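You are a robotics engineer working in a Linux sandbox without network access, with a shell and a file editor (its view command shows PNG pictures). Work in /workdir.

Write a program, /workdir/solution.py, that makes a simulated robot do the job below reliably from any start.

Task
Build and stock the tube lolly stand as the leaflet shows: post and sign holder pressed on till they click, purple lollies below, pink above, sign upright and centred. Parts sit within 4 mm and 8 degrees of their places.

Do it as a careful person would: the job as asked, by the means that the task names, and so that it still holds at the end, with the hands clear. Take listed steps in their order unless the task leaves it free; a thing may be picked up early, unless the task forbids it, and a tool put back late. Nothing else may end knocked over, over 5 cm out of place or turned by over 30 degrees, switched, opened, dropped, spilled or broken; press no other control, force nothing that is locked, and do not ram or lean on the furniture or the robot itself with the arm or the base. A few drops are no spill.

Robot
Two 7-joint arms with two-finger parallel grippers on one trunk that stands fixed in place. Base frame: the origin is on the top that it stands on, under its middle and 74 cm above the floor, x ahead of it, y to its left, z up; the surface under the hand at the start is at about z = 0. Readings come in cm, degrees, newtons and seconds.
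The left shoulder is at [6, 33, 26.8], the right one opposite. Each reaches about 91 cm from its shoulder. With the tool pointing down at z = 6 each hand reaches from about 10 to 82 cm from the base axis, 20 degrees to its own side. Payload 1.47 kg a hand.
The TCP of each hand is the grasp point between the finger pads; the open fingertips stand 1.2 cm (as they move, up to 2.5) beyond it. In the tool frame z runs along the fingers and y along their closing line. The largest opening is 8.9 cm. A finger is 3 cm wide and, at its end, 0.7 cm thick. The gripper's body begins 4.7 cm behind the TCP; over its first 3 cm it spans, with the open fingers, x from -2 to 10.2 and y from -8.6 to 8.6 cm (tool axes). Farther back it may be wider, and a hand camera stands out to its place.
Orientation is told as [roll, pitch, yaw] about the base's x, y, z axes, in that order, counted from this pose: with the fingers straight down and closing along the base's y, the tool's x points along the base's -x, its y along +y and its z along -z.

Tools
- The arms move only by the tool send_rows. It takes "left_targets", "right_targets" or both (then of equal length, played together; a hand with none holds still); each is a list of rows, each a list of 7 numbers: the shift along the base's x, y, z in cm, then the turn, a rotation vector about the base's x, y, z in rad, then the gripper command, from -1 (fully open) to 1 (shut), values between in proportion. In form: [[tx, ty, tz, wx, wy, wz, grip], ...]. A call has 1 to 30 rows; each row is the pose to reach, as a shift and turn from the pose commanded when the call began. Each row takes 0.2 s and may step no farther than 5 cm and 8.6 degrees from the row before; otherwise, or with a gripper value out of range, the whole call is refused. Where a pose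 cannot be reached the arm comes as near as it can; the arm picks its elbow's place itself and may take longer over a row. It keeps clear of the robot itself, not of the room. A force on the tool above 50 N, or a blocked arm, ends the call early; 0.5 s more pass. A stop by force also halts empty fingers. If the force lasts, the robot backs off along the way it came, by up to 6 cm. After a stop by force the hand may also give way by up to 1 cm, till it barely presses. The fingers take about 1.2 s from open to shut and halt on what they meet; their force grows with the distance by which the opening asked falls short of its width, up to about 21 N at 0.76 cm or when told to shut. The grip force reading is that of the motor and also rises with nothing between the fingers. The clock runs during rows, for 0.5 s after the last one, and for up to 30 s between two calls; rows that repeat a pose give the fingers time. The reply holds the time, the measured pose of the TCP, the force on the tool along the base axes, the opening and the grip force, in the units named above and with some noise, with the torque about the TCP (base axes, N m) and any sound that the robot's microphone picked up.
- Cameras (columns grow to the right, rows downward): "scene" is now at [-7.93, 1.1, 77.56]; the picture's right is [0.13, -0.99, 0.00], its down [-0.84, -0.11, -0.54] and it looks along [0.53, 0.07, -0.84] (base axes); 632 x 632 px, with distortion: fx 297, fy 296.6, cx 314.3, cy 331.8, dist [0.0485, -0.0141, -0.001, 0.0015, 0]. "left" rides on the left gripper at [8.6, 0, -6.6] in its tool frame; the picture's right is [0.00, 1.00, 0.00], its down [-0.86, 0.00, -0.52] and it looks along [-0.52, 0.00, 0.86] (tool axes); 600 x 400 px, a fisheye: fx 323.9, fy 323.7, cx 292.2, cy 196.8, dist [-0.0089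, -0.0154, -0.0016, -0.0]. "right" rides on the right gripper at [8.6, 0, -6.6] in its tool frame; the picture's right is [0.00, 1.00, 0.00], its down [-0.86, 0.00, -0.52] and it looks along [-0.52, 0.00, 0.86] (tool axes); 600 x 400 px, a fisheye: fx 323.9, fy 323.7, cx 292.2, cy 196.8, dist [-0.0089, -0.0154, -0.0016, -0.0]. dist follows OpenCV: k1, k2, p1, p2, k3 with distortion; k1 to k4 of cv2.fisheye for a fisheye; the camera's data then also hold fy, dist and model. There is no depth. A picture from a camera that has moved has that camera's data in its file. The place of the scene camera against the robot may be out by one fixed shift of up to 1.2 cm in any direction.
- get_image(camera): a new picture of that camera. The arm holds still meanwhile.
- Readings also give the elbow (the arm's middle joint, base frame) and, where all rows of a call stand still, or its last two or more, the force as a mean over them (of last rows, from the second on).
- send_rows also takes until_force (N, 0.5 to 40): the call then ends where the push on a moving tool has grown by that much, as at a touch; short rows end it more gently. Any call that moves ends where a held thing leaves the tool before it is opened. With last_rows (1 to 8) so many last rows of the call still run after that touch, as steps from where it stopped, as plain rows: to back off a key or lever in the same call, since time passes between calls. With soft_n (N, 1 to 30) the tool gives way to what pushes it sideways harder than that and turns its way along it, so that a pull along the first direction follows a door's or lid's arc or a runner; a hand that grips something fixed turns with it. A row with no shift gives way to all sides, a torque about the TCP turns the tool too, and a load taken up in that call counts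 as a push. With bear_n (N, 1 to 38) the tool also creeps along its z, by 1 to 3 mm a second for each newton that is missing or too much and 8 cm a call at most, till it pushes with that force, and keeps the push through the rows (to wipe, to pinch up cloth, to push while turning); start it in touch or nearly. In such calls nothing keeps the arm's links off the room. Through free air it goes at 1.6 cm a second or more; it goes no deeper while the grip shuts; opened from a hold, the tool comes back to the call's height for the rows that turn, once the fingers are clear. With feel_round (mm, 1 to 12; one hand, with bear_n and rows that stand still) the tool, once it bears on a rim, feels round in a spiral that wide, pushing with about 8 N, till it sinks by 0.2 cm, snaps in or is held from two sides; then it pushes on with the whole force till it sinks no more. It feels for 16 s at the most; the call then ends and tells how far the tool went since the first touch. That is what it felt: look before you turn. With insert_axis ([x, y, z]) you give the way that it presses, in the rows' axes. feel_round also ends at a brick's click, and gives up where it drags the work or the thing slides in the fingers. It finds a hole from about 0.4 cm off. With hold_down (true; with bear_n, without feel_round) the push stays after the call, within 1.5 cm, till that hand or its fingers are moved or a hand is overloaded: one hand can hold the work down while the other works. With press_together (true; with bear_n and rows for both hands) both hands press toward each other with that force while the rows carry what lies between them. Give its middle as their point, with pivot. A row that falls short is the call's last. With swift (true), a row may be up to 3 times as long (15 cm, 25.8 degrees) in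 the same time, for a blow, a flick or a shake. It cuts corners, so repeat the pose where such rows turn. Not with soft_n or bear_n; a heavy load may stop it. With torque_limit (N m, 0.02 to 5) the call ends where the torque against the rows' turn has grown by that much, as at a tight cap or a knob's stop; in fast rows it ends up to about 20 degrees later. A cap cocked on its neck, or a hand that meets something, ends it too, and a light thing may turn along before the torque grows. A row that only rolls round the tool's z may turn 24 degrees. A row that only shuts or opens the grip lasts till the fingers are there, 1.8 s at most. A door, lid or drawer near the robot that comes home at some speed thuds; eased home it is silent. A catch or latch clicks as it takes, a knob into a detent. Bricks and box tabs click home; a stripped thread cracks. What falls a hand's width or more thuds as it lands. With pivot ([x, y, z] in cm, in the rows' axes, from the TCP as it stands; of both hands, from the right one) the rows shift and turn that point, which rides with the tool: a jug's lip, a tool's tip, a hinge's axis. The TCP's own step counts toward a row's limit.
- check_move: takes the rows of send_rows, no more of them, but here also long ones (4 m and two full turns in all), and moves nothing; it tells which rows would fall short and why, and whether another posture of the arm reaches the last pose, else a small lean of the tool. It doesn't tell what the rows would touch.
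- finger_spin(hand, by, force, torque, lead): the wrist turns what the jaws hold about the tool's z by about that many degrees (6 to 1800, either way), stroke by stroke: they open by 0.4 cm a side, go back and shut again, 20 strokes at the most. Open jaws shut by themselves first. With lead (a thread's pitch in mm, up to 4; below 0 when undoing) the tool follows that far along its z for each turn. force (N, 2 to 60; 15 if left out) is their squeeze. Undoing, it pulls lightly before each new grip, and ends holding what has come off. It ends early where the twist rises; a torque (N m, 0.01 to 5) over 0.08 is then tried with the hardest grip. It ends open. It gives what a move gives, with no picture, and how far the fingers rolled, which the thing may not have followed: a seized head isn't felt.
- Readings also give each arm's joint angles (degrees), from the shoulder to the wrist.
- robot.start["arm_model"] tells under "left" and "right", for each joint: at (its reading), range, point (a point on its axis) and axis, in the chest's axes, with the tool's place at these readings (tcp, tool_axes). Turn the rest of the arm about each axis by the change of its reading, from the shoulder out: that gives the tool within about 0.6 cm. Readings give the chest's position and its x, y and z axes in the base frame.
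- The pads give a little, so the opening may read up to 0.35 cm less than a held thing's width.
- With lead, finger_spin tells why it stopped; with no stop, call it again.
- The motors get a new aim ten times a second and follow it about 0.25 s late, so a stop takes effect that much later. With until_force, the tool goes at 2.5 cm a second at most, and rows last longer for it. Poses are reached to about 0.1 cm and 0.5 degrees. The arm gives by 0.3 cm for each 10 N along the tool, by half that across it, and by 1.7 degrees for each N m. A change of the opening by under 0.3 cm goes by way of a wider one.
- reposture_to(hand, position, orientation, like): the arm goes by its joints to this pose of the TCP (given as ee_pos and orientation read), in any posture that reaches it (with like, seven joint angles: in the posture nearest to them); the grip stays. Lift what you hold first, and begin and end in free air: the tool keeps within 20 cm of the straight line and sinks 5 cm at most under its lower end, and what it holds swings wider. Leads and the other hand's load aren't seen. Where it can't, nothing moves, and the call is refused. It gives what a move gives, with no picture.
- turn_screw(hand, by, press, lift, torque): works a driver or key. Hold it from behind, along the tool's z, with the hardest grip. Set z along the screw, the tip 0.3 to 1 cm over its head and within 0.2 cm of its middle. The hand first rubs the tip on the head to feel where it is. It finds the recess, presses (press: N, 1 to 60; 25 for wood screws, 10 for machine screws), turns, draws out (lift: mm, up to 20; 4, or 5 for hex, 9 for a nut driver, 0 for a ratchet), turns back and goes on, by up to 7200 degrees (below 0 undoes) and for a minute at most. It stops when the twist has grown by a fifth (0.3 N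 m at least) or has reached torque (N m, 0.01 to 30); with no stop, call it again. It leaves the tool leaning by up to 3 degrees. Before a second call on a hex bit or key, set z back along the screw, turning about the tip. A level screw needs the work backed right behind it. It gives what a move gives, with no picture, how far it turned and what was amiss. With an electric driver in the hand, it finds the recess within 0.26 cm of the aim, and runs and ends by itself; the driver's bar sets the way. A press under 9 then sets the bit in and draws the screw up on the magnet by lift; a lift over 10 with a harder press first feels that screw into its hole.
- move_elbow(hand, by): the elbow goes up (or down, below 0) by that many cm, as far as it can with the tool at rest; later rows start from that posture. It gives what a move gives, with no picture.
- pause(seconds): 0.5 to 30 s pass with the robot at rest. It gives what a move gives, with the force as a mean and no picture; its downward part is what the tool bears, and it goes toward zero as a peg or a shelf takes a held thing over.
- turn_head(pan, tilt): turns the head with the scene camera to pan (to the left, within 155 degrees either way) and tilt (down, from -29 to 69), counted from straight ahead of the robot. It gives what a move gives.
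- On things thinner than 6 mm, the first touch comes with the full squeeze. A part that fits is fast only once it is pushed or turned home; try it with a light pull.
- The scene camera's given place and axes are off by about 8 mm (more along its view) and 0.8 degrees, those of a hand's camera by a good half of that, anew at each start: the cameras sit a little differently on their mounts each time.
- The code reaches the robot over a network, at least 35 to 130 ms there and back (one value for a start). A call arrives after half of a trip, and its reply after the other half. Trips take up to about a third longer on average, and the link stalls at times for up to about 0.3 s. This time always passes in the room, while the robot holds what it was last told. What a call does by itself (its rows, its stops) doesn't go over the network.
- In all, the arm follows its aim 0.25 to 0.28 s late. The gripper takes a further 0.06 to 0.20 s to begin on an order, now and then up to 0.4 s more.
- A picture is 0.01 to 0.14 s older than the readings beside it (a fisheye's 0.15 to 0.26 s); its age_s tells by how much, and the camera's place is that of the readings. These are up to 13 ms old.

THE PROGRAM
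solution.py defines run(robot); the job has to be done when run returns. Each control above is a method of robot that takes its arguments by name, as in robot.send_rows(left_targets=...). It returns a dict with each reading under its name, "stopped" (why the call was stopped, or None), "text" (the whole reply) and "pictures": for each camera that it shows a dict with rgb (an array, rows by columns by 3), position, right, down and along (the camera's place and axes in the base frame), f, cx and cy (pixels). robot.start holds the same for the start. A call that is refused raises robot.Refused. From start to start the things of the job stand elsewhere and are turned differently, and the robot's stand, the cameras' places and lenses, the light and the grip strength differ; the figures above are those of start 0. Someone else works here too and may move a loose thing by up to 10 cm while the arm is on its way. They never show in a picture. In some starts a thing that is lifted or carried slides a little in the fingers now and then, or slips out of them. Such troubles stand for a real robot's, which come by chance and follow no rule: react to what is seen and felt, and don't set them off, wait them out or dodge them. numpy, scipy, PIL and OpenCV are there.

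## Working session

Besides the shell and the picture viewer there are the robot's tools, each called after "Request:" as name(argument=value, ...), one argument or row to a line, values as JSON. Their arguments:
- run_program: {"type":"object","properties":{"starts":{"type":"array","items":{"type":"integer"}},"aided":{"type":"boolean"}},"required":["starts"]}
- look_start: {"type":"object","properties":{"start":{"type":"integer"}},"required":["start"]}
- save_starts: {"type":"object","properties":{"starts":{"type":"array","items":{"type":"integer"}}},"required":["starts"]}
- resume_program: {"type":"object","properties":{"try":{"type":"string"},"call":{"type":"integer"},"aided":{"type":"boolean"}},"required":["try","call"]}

Start 0 reads:
clock: 0.0
left_ee_pos: [40.97, 42.57, 27.62]
left_orientation: [0.0, 0.0, 0.0]
left_contact_force: [0.3, -0.6, -0.1]
left_moment: [0.05, -0.04, 0.03]
left_width: 8.87
left_grip_force: 0.1
left_joint angles: [-31.9, -23.2, 14.3, 130.9, 5.9, 71.7, 159.4]
left_elbow: [0.92, 28.4, 55.76]
right_ee_pos: [46.03, -4.8, 25.64]
right_orientation: [0.0, 0.0, 0.0]
right_contact_force: [0.2, 0.3, 0.1]
right_moment: [-0.01, 0.0, 0.01]
right_width: 8.87
right_grip_force: 0.0
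right_joint angles: [27.3, 2.8, 8.0, 108.9, -0.4, 68.3, -144.5]
right_elbow: [11.83, -29.22, 55.93]
chest position: [0.0, 0.0, 26.8]
chest axes: [[1.0, 0.0, 0.0], [0.0, 1.0, 0.0], [0.0, 0.0, 1.0]]
head pan, tilt: [7.7, 57.5]
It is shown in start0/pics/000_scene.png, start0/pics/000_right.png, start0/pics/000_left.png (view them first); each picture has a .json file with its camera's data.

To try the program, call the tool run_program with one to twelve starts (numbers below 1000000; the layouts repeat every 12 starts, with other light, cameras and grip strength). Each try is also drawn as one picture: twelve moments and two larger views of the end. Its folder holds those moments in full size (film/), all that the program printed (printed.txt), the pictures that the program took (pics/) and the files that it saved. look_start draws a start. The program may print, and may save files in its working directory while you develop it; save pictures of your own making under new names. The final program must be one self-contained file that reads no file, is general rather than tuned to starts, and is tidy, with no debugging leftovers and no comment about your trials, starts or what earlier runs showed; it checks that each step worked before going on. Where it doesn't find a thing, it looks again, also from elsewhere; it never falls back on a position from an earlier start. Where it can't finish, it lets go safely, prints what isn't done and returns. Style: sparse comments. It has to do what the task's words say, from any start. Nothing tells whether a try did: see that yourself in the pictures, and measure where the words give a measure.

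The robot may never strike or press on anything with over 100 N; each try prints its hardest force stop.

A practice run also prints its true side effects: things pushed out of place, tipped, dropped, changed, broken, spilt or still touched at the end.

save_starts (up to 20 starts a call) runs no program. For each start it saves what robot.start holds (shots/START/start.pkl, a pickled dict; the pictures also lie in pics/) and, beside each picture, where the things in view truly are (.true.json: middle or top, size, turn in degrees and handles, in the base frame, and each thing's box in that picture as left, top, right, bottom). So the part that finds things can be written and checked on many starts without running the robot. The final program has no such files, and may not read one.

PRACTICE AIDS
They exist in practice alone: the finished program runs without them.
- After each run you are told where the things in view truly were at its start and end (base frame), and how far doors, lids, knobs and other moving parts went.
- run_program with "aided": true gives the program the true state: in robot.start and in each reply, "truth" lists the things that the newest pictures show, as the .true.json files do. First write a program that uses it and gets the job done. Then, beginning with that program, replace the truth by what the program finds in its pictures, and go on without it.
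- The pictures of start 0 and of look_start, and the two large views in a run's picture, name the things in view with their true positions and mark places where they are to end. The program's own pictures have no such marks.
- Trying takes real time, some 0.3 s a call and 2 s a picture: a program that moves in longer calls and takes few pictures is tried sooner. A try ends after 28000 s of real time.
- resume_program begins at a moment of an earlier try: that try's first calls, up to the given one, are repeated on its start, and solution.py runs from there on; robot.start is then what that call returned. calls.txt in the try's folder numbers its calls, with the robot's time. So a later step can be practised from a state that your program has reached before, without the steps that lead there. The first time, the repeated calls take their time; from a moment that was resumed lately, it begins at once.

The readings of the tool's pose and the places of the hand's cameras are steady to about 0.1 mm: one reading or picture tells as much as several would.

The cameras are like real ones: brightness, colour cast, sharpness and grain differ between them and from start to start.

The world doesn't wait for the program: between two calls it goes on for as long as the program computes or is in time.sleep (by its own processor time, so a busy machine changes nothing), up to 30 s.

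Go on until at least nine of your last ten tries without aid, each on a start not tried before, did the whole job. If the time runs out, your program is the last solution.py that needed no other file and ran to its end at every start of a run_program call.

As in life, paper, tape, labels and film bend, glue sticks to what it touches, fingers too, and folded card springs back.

```bash
cd /workdir; ls -laR . | head -50; cat start0/pics/*.json; nproc; free -g; python3 -V; pip list 2>/dev/null
```

```text
.:
total 16
drwxr-xr-x  4 agent agent 4096 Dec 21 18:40 .
drwxr-xr-x 22 root  root  4096 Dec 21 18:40 ..
drwxr-xr-x  2 agent agent 4096 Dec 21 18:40 pics
drwxr-xr-x  3 agent agent 4096 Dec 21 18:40 start0

./pics:
total 8
drwxr-xr-x 2 agent agent 4096 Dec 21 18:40 .
drwxr-xr-x 4 agent agent 4096 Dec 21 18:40 ..

./start0:
total 12
drwxr-xr-x 3 agent agent 4096 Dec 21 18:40 .
drwxr-xr-x 4 agent agent 4096 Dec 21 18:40 ..
drwxr-xr-x 2 agent agent 4096 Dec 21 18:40 pics

./start0/pics:
total 1072
drwxr-xr-x 2 agent agent   4096 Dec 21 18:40 .
drwxr-xr-x 3 agent agent   4096 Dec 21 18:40 ..
-rw-r--r-- 1 agent agent    269 Jan  1  1970 000_left.json
-rw-r--r-- 1 agent agent 291092 Jan  1  1970 000_left.png
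-rw-r--r-- 1 agent agent    269 Jan  1  1970 000_right.json
-rw-r--r-- 1 agent agent 288837 Jan  1  1970 000_right.png
-rw-r--r-- 1 agent agent    271 Jan  1  1970 000_scene.json
-rw-r--r-- 1 agent agent 488157 Jan  1  1970 000_scene.png
{"position": [32.36, 42.55, 34.19], "right": [0.0002, 1.0, -0.0005], "down": [0.8553, 0.0001, 0.5181], "along": [0.5181, -0.0004, -0.8553], "f": 323.9, "cx": 292.2, "cy": 196.8, "fy": 323.7, "dist": [-0.0089, -0.0154, -0.0016, -0.0], "model": "fisheye", "age_s": 0.206}{"position": [37.42, -4.74, 32.31], "right": [0.0001, 1.0, -0.0008], "down": [0.8553, 0.0003, 0.5182], "along": [0.5182, -0.0007, -0.8553], "f": 323.9, "cx": 292.2, "cy": 196.8, "fy": 323.7, "dist": [-0.0089, -0.0154, -0.0016, -0.0], "model": "fisheye", "age_s": 0.229}{"position": [-7.93, 1.1, 77.56], "right": [0.1345, -0.9909, 0.0], "down": [-0.8357, -0.1135, -0.5373], "along": [0.5324, 0.0723, -0.8434], "f": 297.0, "cx": 314.3, "cy": 331.8, "fy": 296.6, "dist": [0.0485, -0.0141, -0.001, 0.0015, 0], "model": "radial", "age_s": 0.029}2
               total        used        free      shared  buff/cache   available
Mem:               3           0           3           0           0           3
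Swap:              0           0           0
Python 3.13.15
```

View /workdir/start0/pics/000_scene.png

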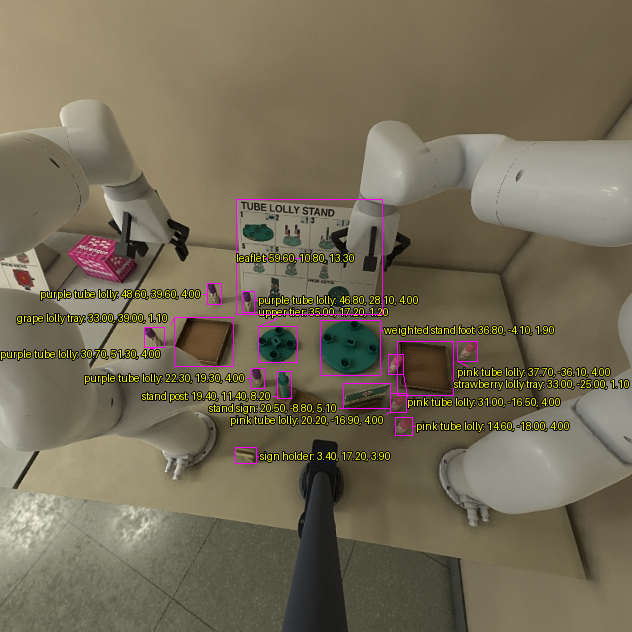

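View /workdir/start0/pics/000_right.png

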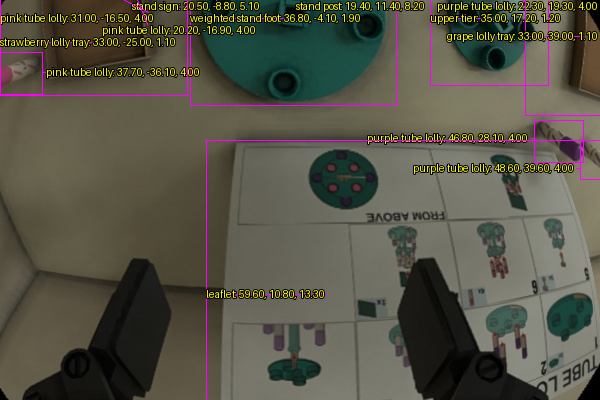

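View /workdir/start0/pics/000_left.png

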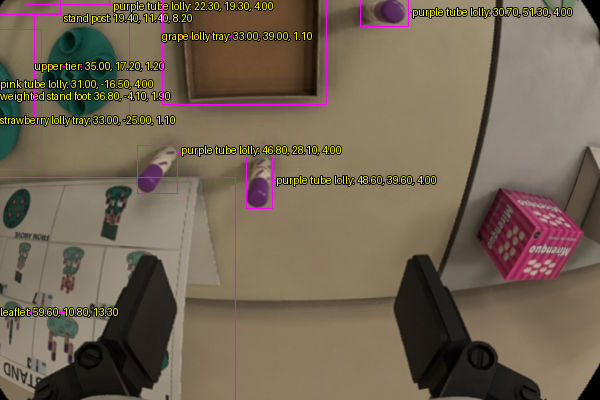

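Request:
save_starts(
  starts=[0,1,2,3,4,5,6,7,8,9,10,11],
)

```text
shots/0: start.pkl, pics/000_scene.true.json, pics/000_right.true.json, pics/000_left.true.json
shots/1: start.pkl, pics/000_scene.true.json, pics/000_right.true.json, pics/000_left.true.json
shots/2: start.pkl, pics/000_scene.true.json, pics/000_right.true.json, pics/000_left.true.json
shots/3: start.pkl, pics/000_scene.true.json, pics/000_right.true.json, pics/000_left.true.json
shots/4: start.pkl, pics/000_scene.true.json, pics/000_right.true.json, pics/000_left.true.json
shots/5: start.pkl, pics/000_scene.true.json, pics/000_right.true.json, pics/000_left.true.json
shots/6: start.pkl, pics/000_scene.true.json, pics/000_right.true.json, pics/000_left.true.json
shots/7: start.pkl, pics/000_scene.true.json, pics/000_right.true.json, pics/000_left.true.json
shots/8: start.pkl, pics/000_scene.true.json, pics/000_right.true.json, pics/000_left.true.json
shots/9: start.pkl, pics/000_scene.true.json, pics/000_right.true.json, pics/000_left.true.json
shots/10: start.pkl, pics/000_scene.true.json, pics/000_right.true.json, pics/000_left.true.json
shots/11: start.pkl, pics/000_scene.true.json, pics/000_right.true.json, pics/000_left.true.json
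```

```bash
cd /workdir; ls -R shots | head -40; ls pics | head; cat shots/0/*scene*.true.json; python3 -c "
import cv2, scipy, numpy, PIL; print(cv2.__version__, scipy.__version__, numpy.__version__, PIL.__version__)"; python3 -c "import matplotlib" ; python3 -c "import torch"; which gcc g++ cc
```

```text
shots:
0
1
10
11
2
3
4
5
6
7
8
9

shots/0:
pics
start.pkl

shots/0/pics:
000_left.json
000_left.png
000_left.true.json
000_right.json
000_right.png
000_right.true.json
000_scene.json
000_scene.png
000_scene.true.json

shots/1:
pics
start.pkl

shots/1/pics:
000_left.json
000_left.png
000_left.true.json
000_right.json
000_right.png
000_right.true.json
4.12.0 1.16.1 2.3.5 12.3.0cat: 'shots/0/*scene*.true.json': No such file or directory
Traceback (most recent call last):
  File "<string>", line 1, in <module>
    import matplotlib
ModuleNotFoundError: No module named 'matplotlib'
Traceback (most recent call last):
  File "<string>", line 1, in <module>
    import torch
ModuleNotFoundError: No module named 'torch'
which: no gcc in (/usr/local/sbin:/usr/local/bin:/usr/sbin:/usr/bin:/sbin:/bin)
which: no g++ in (/usr/local/sbin:/usr/local/bin:/usr/sbin:/usr/bin:/sbin:/bin)
which: no cc in (/usr/local/sbin:/usr/local/bin:/usr/sbin:/usr/bin:/sbin:/bin)
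```

```bash
cd /workdir; cat shots/0/pics/000_scene.true.json; echo; python3 -c "
import pickle
d=pickle.load(open('shots/0/start.pkl','rb'))
for k,v in d.items():
    if k=='pictures':
        for c,p in v.items(): print(c,{a:(b if a!='rgb' else b.shape) for a,b in p.items()})
    else: print(k,':',v)
"
```

```text
{"time_s": 0.0, "things": [{"name": "weighted stand foot", "centre": [36.8, -4.1, 1.9], "size": [17.2, 17.2, 3.8], "yaw": 82.0, "tilt": 0, "foot_top_z": [0.0, 3.8], "box": [320, 320, 380, 375]}, {"name": "upper tier", "centre": [35.0, 17.2, 1.2], "size": [11.4, 11.4, 2.4], "yaw": 46.0, "tilt": 0, "foot_top_z": [0.0, 2.4], "box": [258, 326, 297, 362]}, {"name": "stand sign", "centre": [20.5, -8.8, 5.1], "size": [11.0, 0.3, 9.0], "yaw": -68.0, "tilt": 0, "foot_top_z": [0.6, 9.6], "box": [343, 383, 390, 408]}, {"name": "purple tube lolly", "centre": [30.7, 51.3, 4.0], "size": [2.2, 2.2, 8.0], "yaw": -66.0, "tilt": 0, "foot_top_z": [0.0, 8.0], "box": [144, 327, 164, 347]}, {"name": "purple tube lolly", "centre": [48.6, 39.6, 4.0], "size": [2.2, 2.2, 8.0], "yaw": -71.0, "tilt": 0, "foot_top_z": [0.0, 8.0], "box": [207, 283, 221, 304]}, {"name": "purple tube lolly", "centre": [22.3, 19.3, 4.0], "size": [2.2, 2.2, 8.0], "yaw": 115.0, "tilt": 0, "foot_top_z": [0.0, 8.0], "box": [251, 368, 264, 388]}, {"name": "purple tube lolly", "centre": [46.8, 28.1, 4.0], "size": [2.2, 2.2, 8.0], "yaw": 18.0, "tilt": 0, "foot_top_z": [0.0, 8.0], "box": [242, 291, 254, 312]}, {"name": "pink tube lolly", "centre": [14.6, -18.0, 4.0], "size": [2.2, 2.2, 8.0], "yaw": 124.0, "tilt": 0, "foot_top_z": [0.0, 8.0], "box": [395, 417, 412, 435]}, {"name": "pink tube lolly", "centre": [31.0, -16.5, 4.0], "size": [2.2, 2.2, 8.0], "yaw": 3.0, "tilt": 0, "foot_top_z": [0.0, 8.0], "box": [388,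 354, 403, 374]}, {"name": "pink tube lolly", "centre": [20.2, -16.9, 4.0], "size": [2.2, 2.2, 8.0], "yaw": 93.0, "tilt": 0, "foot_top_z": [0.0, 8.0], "box": [390, 393, 406, 412]}, {"name": "pink tube lolly", "centre": [37.7, -36.1, 4.0], "size": [2.2, 2.2, 8.0], "yaw": -101.0, "tilt": 0, "foot_top_z": [0.0, 8.0], "box": [457, 341, 477, 361]}, {"name": "stand post", "centre": [19.4, 11.4, 8.2], "size": [2.7, 2.7, 14.7], "yaw": -108.0, "tilt": 0, "foot_top_z": [0.8, 15.5], "box": [277, 371, 291, 398]}, {"name": "sign holder", "centre": [3.4, 17.2, 3.9], "size": [4.0, 1.6, 7.8], "yaw": -92.0, "tilt": 0, "foot_top_z": [0.0, 7.8], "box": [235, 447, 256, 463]}, {"name": "leaflet", "centre": [59.6, 10.8, 13.3], "size": [42.0, 19.3, 26.5], "yaw": -90.0, "tilt": 0, "foot_top_z": [0.0, 26.5], "box": [236, 199, 382, 314]}, {"name": "grape lolly tray", "centre": [33.0, 39.0, 1.1], "size": [13.5, 14.0, 2.2], "yaw": -90.0, "tilt": 0, "foot_top_z": [0.0, 2.2], "box": [174, 317, 233, 366]}, {"name": "strawberry lolly tray", "centre": [33.0, -25.0, 1.1], "size": [13.5, 14.0, 2.2], "yaw": -90.0, "tilt": 0, "foot_top_z": [0.0, 2.2], "box": [397, 341, 453, 395]}]}
stopped : None
text : clock: 0.0
left_ee_pos: [40.97, 42.57, 27.62]
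left_orientation: [0.0, 0.0, 0.0]
left_contact_force: [0.3, -0.6, -0.1]
left_moment: [0.05, -0.04, 0.03]
left_width: 8.87
left_grip_force: 0.1
left_joint angles: [-31.9, -23.2, 14.3, 130.9, 5.9, 71.7, 159.4]
left_elbow: [0.92, 28.4, 55.76]
right_ee_pos: [46.03, -4.8, 25.64]
right_orientation: [0.0, 0.0, 0.0]
right_contact_force: [0.2, 0.3, 0.1]
right_moment: [-0.01, 0.0, 0.01]
right_width: 8.87
right_grip_force: 0.0
right_joint angles: [27.3, 2.8, 8.0, 108.9, -0.4, 68.3, -144.5]
right_elbow: [11.83, -29.22, 55.93]
chest position: [0.0, 0.0, 26.8]
chest axes: [[1.0, 0.0, 0.0], [0.0, 1.0, 0.0], [0.0, 0.0, 1.0]]
head pan, tilt: [7.7, 57.5]
clock : 0.0
left_ee_pos : [40.97, 42.57, 27.62]
left_orientation : [0.0, 0.0, 0.0]
left_contact_force : [0.3, -0.6, -0.1]
left_moment : [0.05, -0.04, 0.03]
left_width : 8.87
left_grip_force : 0.1
left_joint angles : [-31.9, -23.2, 14.3, 130.9, 5.9, 71.7, 159.4]
left_elbow : [0.92, 28.4, 55.76]
right_ee_pos : [46.03, -4.8, 25.64]
right_orientation : [0.0, 0.0, 0.0]
right_contact_force : [0.2, 0.3, 0.1]
right_moment : [-0.01, 0.0, 0.01]
right_width : 8.87
right_grip_force : 0.0
right_joint angles : [27.3, 2.8, 8.0, 108.9, -0.4, 68.3, -144.5]
right_elbow : [11.83, -29.22, 55.93]
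chest position : [0.0, 0.0, 26.8]
chest axes : [[1.0, 0.0, 0.0], [0.0, 1.0, 0.0], [0.0, 0.0, 1.0]]
head pan, tilt : [7.7, 57.5]
scene {'position': array([-7.93,  1.1 , 77.56]), 'right': array([ 0.1345, -0.9909,  0.    ]), 'down': array([-0.8357, -0.1135, -0.5373]), 'along': array([ 0.5324,  0.0723, -0.8434]), 'f': 297.0, 'cx': 314.3, 'cy': 331.8, 'fy': 296.6, 'dist': array([ 0.0485, -0.0141, -0.001 ,  0.0015,  0.    ]), 'model': 'radial', 'age_s': 0.029, 'rgb': (632, 632, 3)}
right {'position': array([37.42, -4.74, 32.31]), 'right': array([ 1.e-04,  1.e+00, -8.e-04]), 'down': array([8.553e-01, 3.000e-04, 5.182e-01]), 'along': array([ 5.182e-01, -7.000e-04, -8.553e-01]), 'f': 323.9, 'cx': 292.2, 'cy': 196.8, 'fy': 323.7, 'dist': array([-0.0089, -0.0154, -0.0016, -0.    ]), 'model': 'fisheye', 'age_s': 0.229, 'rgb': (400, 600, 3)}
left {'position': array([32.36, 42.55, 34.19]), 'right': array([ 2.e-04,  1.e+00, -5.e-04]), 'down': array([8.553e-01, 1.000e-04, 5.181e-01]), 'along': array([ 5.181e-01, -4.000e-04, -8.553e-01]), 'f': 323.9, 'cx': 292.2, 'cy': 196.8, 'fy': 323.7, 'dist': array([-0.0089, -0.0154, -0.0016, -0.    ]), 'model': 'fisheye', 'age_s': 0.206, 'rgb': (400, 600, 3)}
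arm_model : {'left': {'at': [-31.95, -23.16, 14.26, 130.91, 5.85, 71.7, 159.35], 'range': [[-175.0, 175.0], [-116.0, 118.0], [-175.0, 175.0], [-3.0, 181.0], [-175.0, 175.0], [-95.0, 178.0], [-175.0, 175.0]], 'point': [[6.0, 33.0, 0.0], [6.0, 33.0, 0.0], [-3.78, 26.9, 26.94], [0.87, 28.28, 28.94], [33.85, 39.86, 25.51], [33.85, 39.86, 25.51], [40.96, 42.54, 15.81]], 'axis': [[0.0, 0.0, -1.0], [-0.5292, 0.8485, 0.0], [0.3338, 0.2081, -0.9194], [-0.3207, 0.9422, 0.0969], [-0.8885, -0.3347, 0.314], [-0.3525, 0.9358, 0.0], [0.0, 0.0, 1.0]], 'slides': [False, False, False, False, False, False, False], 'tcp': [40.96, 42.54, 0.83], 'tool_axes': [[-1.0, 0.0001, 0.0], [0.0001, 1.0, 0.0], [0.0, 0.0, -1.0]]}, 'right': {'at': [27.31, 2.84, 8.04, 108.9, -0.43, 68.27, -144.51], 'range': [[-175.0, 175.0], [-116.0, 118.0], [-175.0, 175.0], [-3.0, 181.0], [-175.0, 175.0], [-95.0, 178.0], [-175.0, 175.0]], 'point': [[6.0, -33.0, 0.0], [6.0, -33.0, 0.0], [7.29, -32.33, 29.27], [11.57, -29.3, 29.01], [39.84, -9.2, 23.53], [39.84, -9.2, 23.53], [46.03, -4.79, 13.83]], 'axis': [[0.0, 0.0, 1.0], [-0.4588, 0.8886, 0.0], [0.0441, 0.0228, 0.9988], [-0.5784, 0.8157, 0.0069], [0.7563, 0.5394, -0.3701], [-0.5807, 0.8141, 0.0], [0.0001, 0.0, -1.0]], 'slides': [False, False, False, False, False, False, False], 'tcp': [46.03, -4.79, -1.15], 'tool_axes': [[-1.0, -0.0001, -0.0001], [-0.0001, 1.0, 0.0], [0.0001, 0.0, -1.0]]}}
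```

View /workdir/shots/0/pics/000_scene.png

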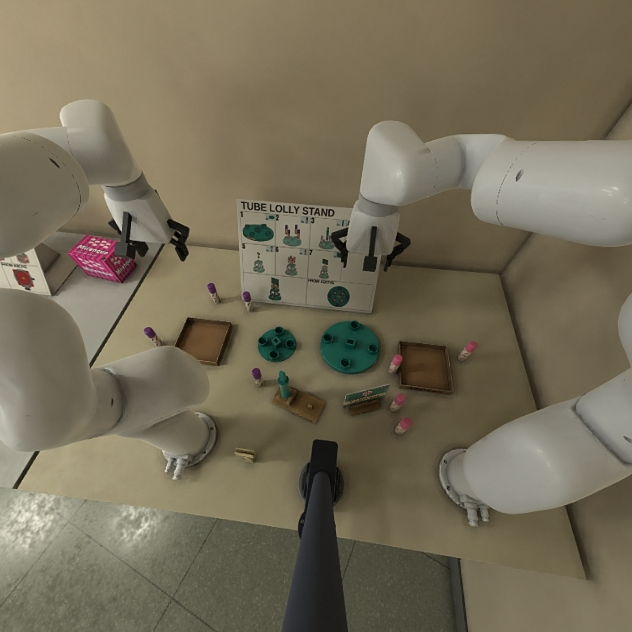

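```bash
cd /workdir; cat > tabl.py <<'E'
import json,sys
for s in sys.argv[1:]:
    T={}
    for c in ['scene','left','right']:
        for t in json.load(open(f'shots/{s}/pics/000_{c}.true.json'))['things']:
            T[(t['name'],tuple(t['centre']))]=t
    print('---',s)
    for k,t in sorted(T.items()): print('  ',t['name'],t['centre'],t['size'],t['yaw'],t['tilt'],t['foot_top_z'], {a:b for a,b in t.items() if a not in ('name','centre','size','yaw','tilt','foot_top_z','box')} or '')
E
python3 tabl.py 1 2 3 4 5 | cut -c1-120
python3 -c "
import cv2,numpy as np
ims=[cv2.imread(f'shots/{s}/pics/000_scene.png')[150:530,60:570] for s in range(12)]
for k in range(2):
    cv2.imwrite(f'pics/ov{k}.png',np.vstack([np.hstack(ims[6*k+3*i:6*k+3*i+3]) for i in range(2)]))
"
```

```text
--- 1
   grape lolly tray [33.0, 39.0, 1.1] [13.5, 14.0, 2.2] -90.0 0 [0.0, 2.2] 
   leaflet [57.8, 14.1, 13.3] [42.0, 19.3, 26.5] -91.0 0 [0.0, 26.5] 
   pink tube lolly [26.5, -16.5, 4.0] [2.2, 2.2, 8.0] -11.0 0 [0.0, 8.0] 
   pink tube lolly [29.3, -22.8, 4.4] [2.2, 2.2, 8.0] -167.0 0 [0.4, 8.4] 
   pink tube lolly [35.5, -33.9, 4.4] [2.2, 2.2, 8.0] 132.0 0 [0.4, 8.4] 
   pink tube lolly [48.2, -19.1, 4.0] [2.2, 2.2, 8.0] -57.0 0 [0.0, 8.0] 
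   purple tube lolly [6.8, 12.1, 4.0] [2.2, 2.2, 8.0] 19.0 0 [0.0, 8.0] 
   purple tube lolly [13.8, 43.5, 4.0] [2.2, 2.2, 8.0] 22.0 0 [0.0, 8.0] 
   purple tube lolly [19.4, 18.9, 4.0] [2.2, 2.2, 8.0] 9.0 0 [0.0, 8.0] 
   purple tube lolly [38.9, 50.4, 4.0] [2.2, 2.2, 8.0] 110.0 0 [0.0, 8.0] 
   sign holder [23.6, -4.0, 0.8] [4.0, 1.6, 7.8] 176.0 92 [-0.2, 1.7] 
   sign rest [29.3, -8.9, 1.0] [8.0, 5.0, 2.0] -123.0 0 [0.0, 2.0] 
   stand post [20.3, 10.2, 8.2] [2.7, 2.7, 14.7] -83.0 0 [0.8, 15.5] 
   stand sign [29.3, -8.8, 5.1] [11.0, 0.3, 9.0] -123.0 0 [0.6, 9.6] 
   upper tier [34.1, 23.3, 1.2] [11.4, 11.4, 2.4] -98.0 0 [0.0, 2.4] 
   weighted stand foot [35.8, 6.4, 1.9] [17.2, 17.2, 3.8] -90.0 0 [0.0, 3.8] 
--- 2
   grape lolly tray [33.0, 44.0, 1.1] [13.5, 14.0, 2.2] -90.0 0 [0.0, 2.2] 
   leaflet [56.4, 4.4, 13.3] [42.0, 19.3, 26.5] -90.0 0 [0.0, 26.5] 
   pink tube lolly [14.5, 0.4, 4.0] [2.2, 2.2, 8.0] -29.0 0 [0.0, 8.0] 
   pink tube lolly [15.5, -13.9, 4.0] [2.2, 2.2, 8.0] 21.0 0 [0.0, 8.0] 
   pink tube lolly [23.5, -16.8, 4.0] [2.2, 2.2, 8.0] -7.0 0 [0.0, 8.0] 
   pink tube lolly [39.2, -9.5, 4.0] [2.2, 2.2, 8.0] -131.0 0 [0.0, 8.0] 
   purple tube lolly [12.8, 24.4, 4.0] [2.2, 2.2, 8.0] -122.0 0 [0.0, 8.0] 
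   purple tube lolly [39.0, 24.0, 4.0] [2.2, 2.2, 8.0] -86.0 0 [0.0, 8.0] 
   purple tube lolly [44.7, 54.0, 4.0] [2.2, 2.2, 8.0] 117.0 0 [0.0, 8.0] 
   purple tube lolly [52.7, 31.3, 4.0] [2.2, 2.2, 8.0] 41.0 0 [0.0, 8.0] 
   sign holder [31.0, -3.1, 3.9] [4.0, 1.6, 7.8] 98.0 0 [0.0, 7.8] 
   stand post [18.5, 15.8, 8.2] [2.7, 2.7, 14.7] -94.0 0 [0.8, 15.5] 
   stand sign [22.2, -6.0, 5.1] [11.0, 0.3, 9.0] -91.0 0 [0.6, 9.6] 
   strawberry lolly tray [36.6, -17.4, 1.1] [13.5, 14.0, 2.2] -104.0 0 [0.0, 2.2] 
   upper tier [24.6, 28.4, 1.2] [11.4, 11.4, 2.4] -79.0 0 [0.0, 2.4] 
   weighted stand foot [35.1, 10.8, 1.9] [17.2, 17.2, 3.8] -93.0 0 [0.0, 3.8] 
--- 3
   grape lolly tray [37.3, 30.8, 1.1] [13.5, 14.0, 2.2] -89.0 0 [0.0, 2.2] 
   leaflet [59.2, 3.6, 13.3] [42.0, 19.3, 26.5] -94.0 0 [0.0, 26.5] 
   parts block [21.8, 3.0, 1.3] [13.0, 6.0, 2.6] -91.0 0 [0.0, 2.6] 
   pink tube lolly [33.7, -16.1, 4.0] [2.2, 2.2, 8.0] -132.0 0 [0.0, 8.0] 
   pink tube lolly [37.4, -10.2, 4.0] [2.2, 2.2, 8.0] 164.0 0 [0.0, 8.0] 
   pink tube lolly [45.5, -28.9, 4.0] [2.2, 2.2, 8.0] -65.0 0 [0.0, 8.0] 
   pink tube lolly [50.0, -23.4, 4.0] [2.2, 2.2, 8.0] 96.0 0 [0.0, 8.0] 
   purple tube lolly [15.2, 13.3, 4.0] [2.2, 2.2, 8.0] 74.0 0 [0.0, 8.0] 
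   purple tube lolly [31.8, 32.3, 4.4] [2.2, 2.2, 8.0] -62.0 0 [0.4, 8.4] 
   purple tube lolly [33.8, 19.6, 4.0] [2.2, 2.2, 8.0] 64.0 0 [0.0, 8.0] 
   purple tube lolly [54.4, 40.1, 4.0] [2.2, 2.2, 8.0] -158.0 0 [0.0, 8.0] 
   sign holder [14.3, -4.8, 3.9] [4.0, 1.6, 7.8] 36.0 0 [0.0, 7.8] 
   stand post [21.8, 6.5, 8.2] [2.7, 2.7, 14.7] -91.0 0 [0.8, 15.5] 
   stand sign [16.3, -14.7, 5.1] [11.0, 0.3, 9.0] -63.0 0 [0.6, 9.6] 
   upper tier [17.4, 23.2, 1.2] [11.4, 11.4, 2.4] 96.0 0 [0.0, 2.4] 
   weighted stand foot [36.8, 5.2, 1.9] [17.2, 17.2, 3.8] -97.0 0 [0.0, 3.8] 
--- 4
   grape lolly tray [41.8, 32.3, 1.1] [13.5, 14.0, 2.2] -84.0 0 [0.0, 2.2] 
   leaflet [61.6, -7.7, 13.3] [42.0, 19.3, 26.5] -90.0 0 [0.0, 26.5] 
   pink tube lolly [6.3, -22.3, 4.0] [2.2, 2.2, 8.0] -104.0 0 [0.0, 8.0] 
   pink tube lolly [17.8, -15.4, 4.0] [2.2, 2.2, 8.0] -168.0 0 [0.0, 8.0] 
   pink tube lolly [37.9, -9.8, 4.0] [2.2, 2.2, 8.0] 22.0 0 [0.0, 8.0] 
   pink tube lolly [39.5, -16.0, 4.0] [2.2, 2.2, 8.0] -118.0 0 [0.0, 8.0] 
   purple tube lolly [22.9, 31.2, 4.0] [2.2, 2.2, 8.0] 60.0 0 [0.0, 8.0] 
   purple tube lolly [30.1, 20.1, 4.0] [2.2, 2.2, 8.0] -30.0 0 [0.0, 8.0] 
   purple tube lolly [42.7, 18.6, 4.0] [2.2, 2.2, 8.0] 75.0 0 [0.0, 8.0] 
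   purple tube lolly [46.5, 34.2, 4.4] [2.2, 2.2, 8.0] 64.0 0 [0.4, 8.4] 
   sign holder [47.1, -14.0, 3.9] [4.0, 1.6, 7.8] -41.0 0 [0.0, 7.8] 
   sign rest [24.7, -12.5, 1.0] [8.0, 5.0, 2.0] -104.0 0 [0.0, 2.0] 
   stand post [17.0, 4.8, 8.2] [2.7, 2.7, 14.7] -99.0 0 [0.8, 15.5] 
   stand sign [24.7, -12.5, 5.1] [11.0, 0.3, 9.0] -104.0 0 [0.6, 9.6] 
   upper tier [17.0, 18.2, 1.2] [11.4, 11.4, 2.4] 78.0 0 [0.0, 2.4] 
   weighted stand foot [34.1, 5.9, 1.9] [17.2, 17.2, 3.8] -92.0 0 [0.0, 3.8] 
--- 5
   grape lolly tray [33.0, 39.0, 1.1] [13.5, 14.0, 2.2] -90.0 0 [0.0, 2.2] 
   leaflet [59.7, 9.2, 13.3] [42.0, 19.3, 26.5] -91.0 0 [0.0, 26.5] 
   pink tube lolly [23.3, -3.9, 4.0] [2.2, 2.2, 8.0] 44.0 0 [0.0, 8.0] 
   pink tube lolly [25.2, -35.9, 4.0] [2.2, 2.2, 8.0] -159.0 0 [0.0, 8.0] 
   pink tube lolly [34.5, -7.7, 4.0] [2.2, 2.2, 8.0] 3.0 0 [0.0, 8.0] 
   pink tube lolly [40.1, -9.1, 4.0] [2.2, 2.2, 8.0] -176.0 0 [0.0, 8.0] 
   purple tube lolly [8.8, 19.1, 4.0] [2.2, 2.2, 8.0] -125.0 0 [0.0, 8.0] 
   purple tube lolly [34.3, 21.3, 4.0] [2.2, 2.2, 8.0] 108.0 0 [0.0, 8.0] 
   purple tube lolly [42.2, 22.3, 4.0] [2.2, 2.2, 8.0] -62.0 0 [0.0, 8.0] 
   purple tube lolly [46.1, 28.6, 4.0] [2.2, 2.2, 8.0] 133.0 0 [0.0, 8.0] 
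   sign holder [10.4, -5.2, 3.9] [4.0, 1.6, 7.8] -163.0 0 [0.0, 7.8] 
   sign rest [21.2, -15.0, 1.0] [8.0, 5.0, 2.0] -91.0 0 [0.0, 2.0] 
   stand post [17.8, 10.2, 8.2] [2.7, 2.7, 14.7] -77.0 0 [0.8, 15.5] 
   stand sign [21.2, -15.0, 5.1] [11.0, 0.3, 9.0] -91.0 0 [0.6, 9.6] 
   upper tier [25.0, 24.3, 1.2] [11.4, 11.4, 2.4] -92.0 0 [0.0, 2.4] 
   weighted stand foot [37.4, 5.3, 1.9] [17.2, 17.2, 3.8] -82.0 0 [0.0, 3.8] 
```

View /workdir/pics/ov0.png

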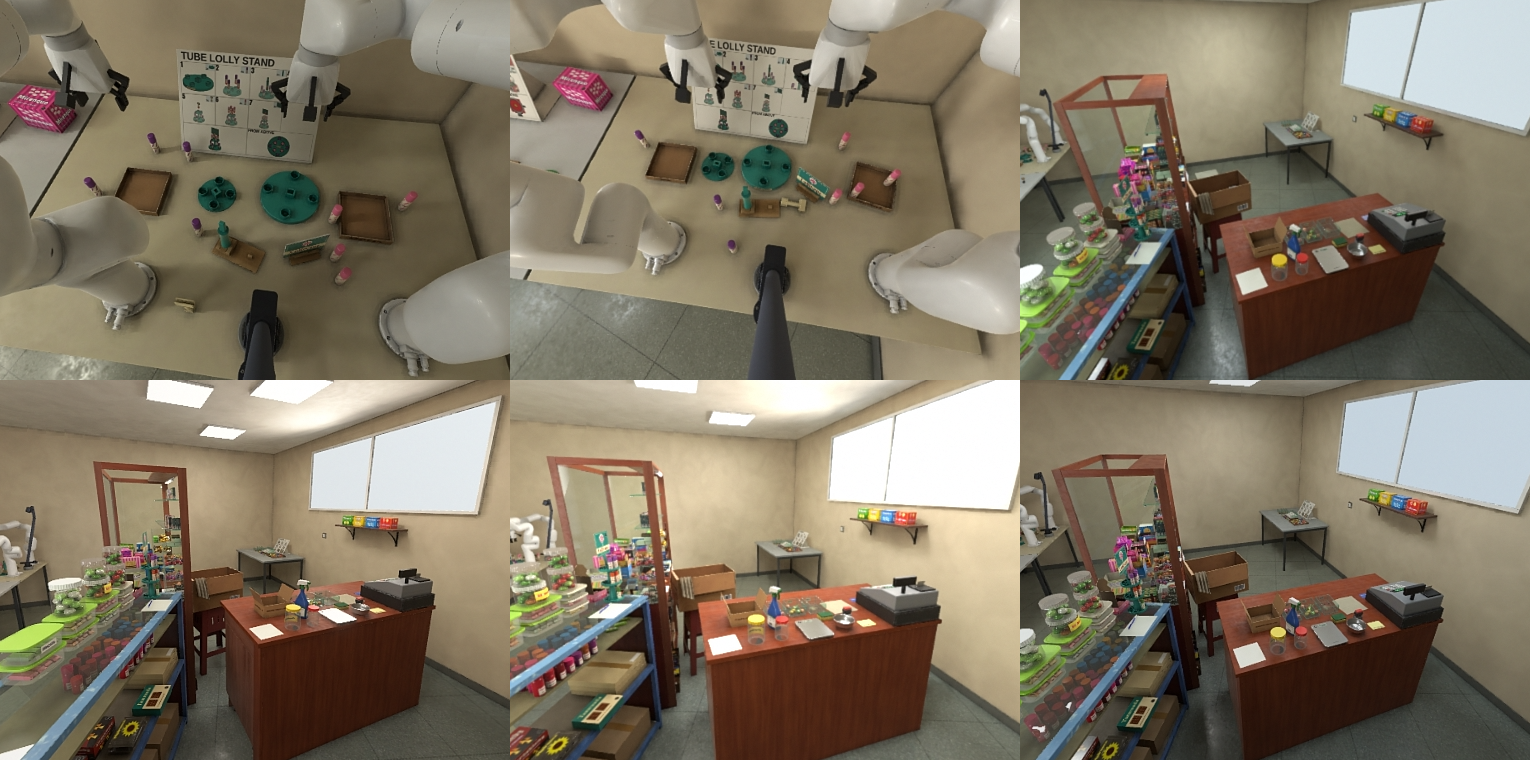

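View /workdir/pics/ov1.png

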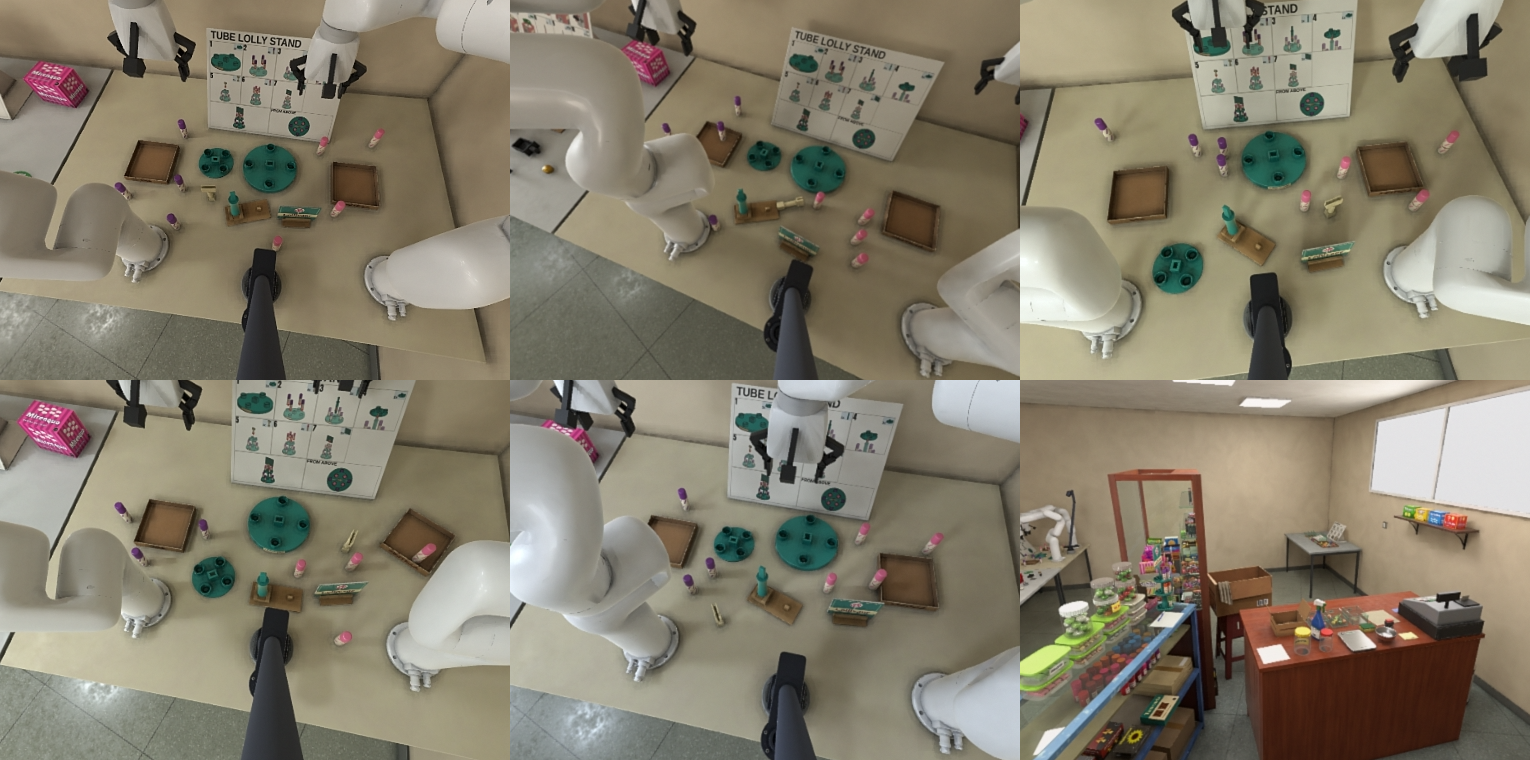

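```bash
cd /workdir; python3 tabl.py 6 7 8 9 10 11 | cut -c1-100; python3 -c "
import pickle
for s in range(12):
    d=pickle.load(open(f'shots/{s}/start.pkl','rb'))
    p=d['pictures']['scene']
    print(s,d['head pan, tilt'],d['left_ee_pos'],d['left_orientation'],d['right_ee_pos'],d['right_orientation'],d['chest position'],p['position'],p['f'],p['rgb'].shape,d['pictures']['left']['f'],d['pictures']['left']['rgb'].shape, d['arm_model']['left']['point'][0])
    print('    ',d['left_joint angles'],d['right_joint angles'])
"
```

```text
--- 6
   grape lolly tray [33.0, 39.0, 1.1] [13.5, 14.0, 2.2] -90.0 0 [0.0, 2.2] 
   leaflet [58.5, 3.2, 13.3] [42.0, 19.3, 26.5] -92.0 0 [0.0, 26.5] 
   pink tube lolly [10.8, -2.9, 4.0] [2.2, 2.2, 8.0] -123.0 0 [0.0, 8.0] 
   pink tube lolly [22.9, -19.1, 4.0] [2.2, 2.2, 8.0] -123.0 0 [0.0, 8.0] 
   pink tube lolly [44.1, -14.5, 4.0] [2.2, 2.2, 8.0] -27.0 0 [0.0, 8.0] 
   pink tube lolly [49.3, -31.6, 4.0] [2.2, 2.2, 8.0] 40.0 0 [0.0, 8.0] 
   purple tube lolly [13.2, 25.9, 4.0] [2.2, 2.2, 8.0] -121.0 0 [0.0, 8.0] 
   purple tube lolly [20.5, 42.7, 4.0] [2.2, 2.2, 8.0] 96.0 0 [0.0, 8.0] 
   purple tube lolly [25.0, 27.0, 4.0] [2.2, 2.2, 8.0] 69.0 0 [0.0, 8.0] 
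   purple tube lolly [45.0, 31.3, 4.0] [2.2, 2.2, 8.0] 2.0 0 [0.0, 8.0] 
   sign holder [23.2, 17.9, 3.9] [4.0, 1.6, 7.8] -82.0 0 [0.0, 7.8] 
   stand post [18.9, 9.7, 8.2] [2.7, 2.7, 14.7] -71.0 0 [0.8, 15.5] 
   stand sign [19.8, -8.0, 5.1] [11.0, 0.3, 9.0] -85.0 0 [0.6, 9.6] 
   strawberry lolly tray [33.0, -25.0, 1.1] [13.5, 14.0, 2.2] -90.0 0 [0.0, 2.2] 
   upper tier [35.9, 19.0, 1.2] [11.4, 11.4, 2.4] -86.0 0 [0.0, 2.4] 
   weighted stand foot [35.7, 1.4, 1.9] [17.2, 17.2, 3.8] 94.0 0 [0.0, 3.8] 
--- 7
   grape lolly tray [35.8, 39.4, 1.1] [13.5, 14.0, 2.2] -91.0 0 [0.0, 2.2] 
   leaflet [61.0, 4.2, 13.3] [42.0, 19.3, 26.5] -90.0 0 [0.0, 26.5] 
   pink tube lolly [14.9, -13.5, 4.0] [2.2, 2.2, 8.0] -56.0 0 [0.0, 8.0] 
   pink tube lolly [20.8, -11.9, 4.0] [2.2, 2.2, 8.0] 109.0 0 [0.0, 8.0] 
   pink tube lolly [27.2, 1.0, 4.0] [2.2, 2.2, 8.0] 80.0 0 [0.0, 8.0] 
   pink tube lolly [27.4, -12.5, 4.0] [2.2, 2.2, 8.0] -94.0 0 [0.0, 8.0] 
   purple tube lolly [9.9, 25.6, 4.0] [2.2, 2.2, 8.0] -162.0 0 [0.0, 8.0] 
   purple tube lolly [32.0, 54.0, 4.0] [2.2, 2.2, 8.0] -80.0 0 [0.0, 8.0] 
   purple tube lolly [39.2, 38.0, 4.4] [2.2, 2.2, 8.0] 35.0 0 [0.4, 8.4] 
   purple tube lolly [51.6, 37.8, 4.0] [2.2, 2.2, 8.0] 59.0 0 [0.0, 8.0] 
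   sign holder [24.3, 8.5, 1.7] [4.0, 1.6, 7.8] -58.0 81 [-0.9, 4.3] 
   stand post [16.8, 20.1, 8.2] [2.7, 2.7, 14.7] -60.0 0 [0.8, 15.5] 
   stand sign [13.3, 2.7, 5.1] [11.0, 0.3, 9.0] -98.0 0 [0.6, 9.6] 
   strawberry lolly tray [33.0, -25.0, 1.1] [13.5, 14.0, 2.2] -90.0 0 [0.0, 2.2] 
   upper tier [38.0, 22.4, 1.2] [11.4, 11.4, 2.4] 177.0 0 [0.0, 2.4] 
   weighted stand foot [39.5, 4.4, 1.9] [17.2, 17.2, 3.8] -3.0 0 [0.0, 3.8] 
--- 8
   grape lolly tray [33.0, 29.0, 1.1] [13.5, 14.0, 2.2] -90.0 0 [0.0, 2.2] 
   leaflet [61.4, -8.1, 13.3] [42.0, 19.3, 26.5] -91.0 0 [0.0, 26.5] 
   pink tube lolly [21.8, -38.3, 4.0] [2.2, 2.2, 8.0] -151.0 0 [0.0, 8.0] 
   pink tube lolly [24.9, -11.7, 4.0] [2.2, 2.2, 8.0] -74.0 0 [0.0, 8.0] 
   pink tube lolly [32.8, -22.7, 4.0] [2.2, 2.2, 8.0] -56.0 0 [0.0, 8.0] 
   pink tube lolly [37.1, -51.0, 4.0] [2.2, 2.2, 8.0] -114.0 0 [0.0, 8.0] 
   purple tube lolly [37.1, 7.5, 4.0] [2.2, 2.2, 8.0] -16.0 0 [0.0, 8.0] 
   purple tube lolly [42.3, 7.1, 4.0] [2.2, 2.2, 8.0] 139.0 0 [0.0, 8.0] 
   purple tube lolly [44.1, 14.4, 4.0] [2.2, 2.2, 8.0] 100.0 0 [0.0, 8.0] 
   purple tube lolly [51.9, 38.3, 4.0] [2.2, 2.2, 8.0] 41.0 0 [0.0, 8.0] 
   sign holder [22.5, -17.7, 3.9] [4.0, 1.6, 7.8] -73.0 0 [0.0, 7.8] 
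   stand post [20.1, 6.1, 8.2] [2.7, 2.7, 14.7] -129.0 0 [0.8, 15.5] 
   stand sign [11.6, -14.1, 5.1] [11.0, 0.3, 9.0] -86.0 0 [0.6, 9.6] 
   strawberry lolly tray [33.0, -35.0, 1.1] [13.5, 14.0, 2.2] -90.0 0 [0.0, 2.2] 
   upper tier [13.4, 19.2, 1.2] [11.4, 11.4, 2.4] -12.0 0 [0.0, 2.4] 
   weighted stand foot [39.3, -5.7, 1.9] [17.2, 17.2, 3.8] -86.0 0 [0.0, 3.8] 
--- 9
   grape lolly tray [28.0, 34.0, 1.1] [13.5, 14.0, 2.2] -90.0 0 [0.0, 2.2] 
   leaflet [55.6, -1.6, 13.3] [42.0, 19.3, 26.5] -89.0 0 [0.0, 26.5] 
   pink tube lolly [4.7, -15.8, 4.0] [2.2, 2.2, 8.0] -3.0 0 [0.0, 8.0] 
   pink tube lolly [20.1, -4.1, 4.0] [2.2, 2.2, 8.0] -31.0 0 [0.0, 8.0] 
   pink tube lolly [24.1, -17.3, 4.0] [2.2, 2.2, 8.0] 42.0 0 [0.0, 8.0] 
   pink tube lolly [29.2, -33.9, 4.4] [2.2, 2.2, 8.0] 150.0 0 [0.4, 8.4] 
   purple tube lolly [8.1, 43.8, 4.0] [2.2, 2.2, 8.0] 160.0 0 [0.0, 8.0] 
   purple tube lolly [16.4, 36.4, 4.0] [2.2, 2.2, 8.0] -135.0 0 [0.0, 8.0] 
   purple tube lolly [27.0, 22.1, 4.0] [2.2, 2.2, 8.0] -43.0 0 [0.0, 8.0] 
   purple tube lolly [28.2, 44.9, 4.0] [2.2, 2.2, 8.0] 146.0 0 [0.0, 8.0] 
   sign holder [29.4, -15.7, 3.9] [4.0, 1.6, 7.8] 163.0 0 [0.0, 7.8] 
   stand post [13.0, 4.2, 8.2] [2.7, 2.7, 14.7] -90.0 0 [0.8, 15.5] 
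   stand sign [16.0, -13.9, 5.1] [11.0, 0.3, 9.0] -76.0 0 [0.6, 9.6] 
   strawberry lolly tray [34.5, -34.0, 1.1] [13.5, 14.0, 2.2] -120.0 0 [0.0, 2.2] 
   upper tier [15.6, 17.6, 1.2] [11.4, 11.4, 2.4] -59.0 0 [0.0, 2.4] 
   weighted stand foot [33.6, 3.1, 1.9] [17.2, 17.2, 3.8] -90.0 0 [0.0, 3.8] 
--- 10
   grape lolly tray [33.0, 39.0, 1.1] [13.5, 14.0, 2.2] -90.0 0 [0.0, 2.2] 
   leaflet [61.4, 5.7, 13.3] [42.0, 19.3, 26.5] -90.0 0 [0.0, 26.5] 
   parts block [21.5, 6.4, 1.3] [13.0, 6.0, 2.6] -109.0 0 [0.0, 2.6] 
   pink tube lolly [27.7, -6.3, 4.0] [2.2, 2.2, 8.0] -20.0 0 [0.0, 8.0] 
   pink tube lolly [31.1, -17.6, 4.0] [2.2, 2.2, 8.0] 175.0 0 [0.0, 8.0] 
   pink tube lolly [44.0, -13.2, 4.0] [2.2, 2.2, 8.0] 102.0 0 [0.0, 8.0] 
   pink tube lolly [44.5, -31.1, 4.0] [2.2, 2.2, 8.0] -41.0 0 [0.0, 8.0] 
   purple tube lolly [20.3, 27.3, 4.0] [2.2, 2.2, 8.0] 2.0 0 [0.0, 8.0] 
   purple tube lolly [22.8, 49.9, 4.0] [2.2, 2.2, 8.0] 73.0 0 [0.0, 8.0] 
   purple tube lolly [25.9, 23.5, 4.0] [2.2, 2.2, 8.0] -78.0 0 [0.0, 8.0] 
   purple tube lolly [45.8, 37.4, 4.0] [2.2, 2.2, 8.0] 176.0 0 [0.0, 8.0] 
   sign holder [13.7, 18.4, 3.9] [4.0, 1.6, 7.8] -149.0 0 [0.0, 7.8] 
   stand post [22.6, 9.7, 8.2] [2.7, 2.7, 14.7] -109.0 0 [0.8, 15.5] 
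   stand sign [21.9, -12.3, 5.1] [11.0, 0.3, 9.0] -84.0 0 [0.6, 9.6] 
   upper tier [36.4, 20.7, 1.2] [11.4, 11.4, 2.4] -93.0 0 [0.0, 2.4] 
   weighted stand foot [40.5, 1.0, 1.9] [17.2, 17.2, 3.8] 0.0 0 [0.0, 3.8] 
--- 11
   grape lolly tray [33.0, 39.0, 1.1] [13.5, 14.0, 2.2] -90.0 0 [0.0, 2.2] 
   leaflet [59.7, -1.0, 13.3] [42.0, 19.3, 26.5] -94.0 0 [0.0, 26.5] 
   pink tube lolly [14.6, -19.5, 4.0] [2.2, 2.2, 8.0] -55.0 0 [0.0, 8.0] 
   pink tube lolly [29.7, -10.7, 4.0] [2.2, 2.2, 8.0] 81.0 0 [0.0, 8.0] 
   pink tube lolly [41.4, -31.5, 4.4] [2.2, 2.2, 8.0] -46.0 0 [0.4, 8.4] 
   pink tube lolly [41.4, -16.3, 4.0] [2.2, 2.2, 8.0] 129.0 0 [0.0, 8.0] 
   purple tube lolly [21.5, 40.1, 4.0] [2.2, 2.2, 8.0] -33.0 0 [0.0, 8.0] 
   purple tube lolly [33.1, 27.9, 4.0] [2.2, 2.2, 8.0] -94.0 0 [0.0, 8.0] 
   purple tube lolly [34.6, 49.5, 4.0] [2.2, 2.2, 8.0] -44.0 0 [0.0, 8.0] 
   purple tube lolly [44.2, 20.9, 4.0] [2.2, 2.2, 8.0] -128.0 0 [0.0, 8.0] 
   sign holder [13.2, -10.4, 3.9] [4.0, 1.6, 7.8] 172.0 0 [0.0, 7.8] 
   sign rest [23.2, -9.7, 1.0] [8.0, 5.0, 2.0] -93.0 0 [0.0, 2.0] 
   stand post [16.2, 9.1, 8.2] [2.7, 2.7, 14.7] -84.0 0 [0.8, 15.5] 
   stand sign [23.2, -9.7, 5.1] [11.0, 0.3, 9.0] -93.0 0 [0.6, 9.6] 
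   upper tier [14.6, 21.5, 1.2] [11.4, 11.4, 2.4] 3.0 0 [0.0, 2.4] 
   weighted stand foot [35.3, 7.7, 1.9] [17.2, 17.2, 3.8] -81.0 0 [0.0, 3.8] 
0 [7.7, 57.5] [40.97, 42.57, 27.62] [0.0, 0.0, 0.0] [46.03, -4.8, 25.64] [0.0, 0.0, 0.0] [0.0, 0.0, 26.8] [-7.93  1.1  77.56] 297.0 (632, 632, 3) 323.9 (400, 600, 3) [6.0, 33.0, 0.0]
     [-31.9, -23.2, 14.3, 130.9, 5.9, 71.7, 159.4] [27.3, 2.8, 8.0, 108.9, -0.4, 68.3, -144.5]
1 [8.2, 63.2] [39.54, 24.05, 27.63] [0.0, -0.1, 0.0] [38.51, -7.15, 32.08] [0.0, 0.0, 0.0] [0.02, 0.0, 26.82] [-8.78  1.04 76.78] 251.2 (632, 632, 3) 323.9 (400, 600, 3) [6.0, 33.0, 0.0]
     [80.0, -44.1, -48.8, 131.4, -32.0, 82.5, -134.6] [41.0, -12.4, -2.2, 114.8, -0.5, 77.6, -141.0]Traceback (most recent call last):
  File "<string>", line 6, in <module>
    print(s,d['head pan, tilt'],d['left_ee_pos'],d['left_orientation'],d['right_ee_pos'],d['right_orientation'],d['chest position'],p['position'],p['f'],p['rgb'].shape,d['pictures']['left']['f'],d['pictures']['left']['rgb'].shape, d['arm_model']['left']['point'][0])
            ~^^^^^^^^^^^^^^^^^^
KeyError: 'head pan, tilt'
```

Request:
look_start(
  start=1,
)

```text
clock: 0.0
left_ee_pos: [39.54, 24.05, 27.63]
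left_orientation: [0.0, -0.1, 0.0]
left_contact_force: [-0.3, 0.2, -0.4]
left_moment: [0.01, -0.01, -0.02]
left_width: 8.89
left_grip_force: 0.1
left_joint angles: [80.0, -44.1, -48.8, 131.4, -32.0, 82.5, -134.6]
left_elbow: [6.84, 51.51, 50.14]
right_ee_pos: [38.51, -7.15, 32.08]
right_orientation: [0.0, 0.0, 0.0]
right_contact_force: [-0.2, 0.2, 0.8]
right_moment: [-0.01, -0.05, 0.01]
right_width: 8.89
right_grip_force: 0.0
right_joint angles: [41.0, -12.4, -2.2, 114.8, -0.5, 77.6, -141.0]
right_elbow: [5.19, -33.68, 56.45]
chest position: [0.02, 0.0, 26.82]
chest axes: [[1.0, -0.0002, 0.0], [0.0002, 1.0, 0.0], [0.0, 0.0, 1.0]]
head pan, tilt: [8.2, 63.2]
pictures: runs/002_start1/pics/000_scene.png, runs/002_start1/pics/000_right.png, runs/002_start1/pics/000_left.png
```

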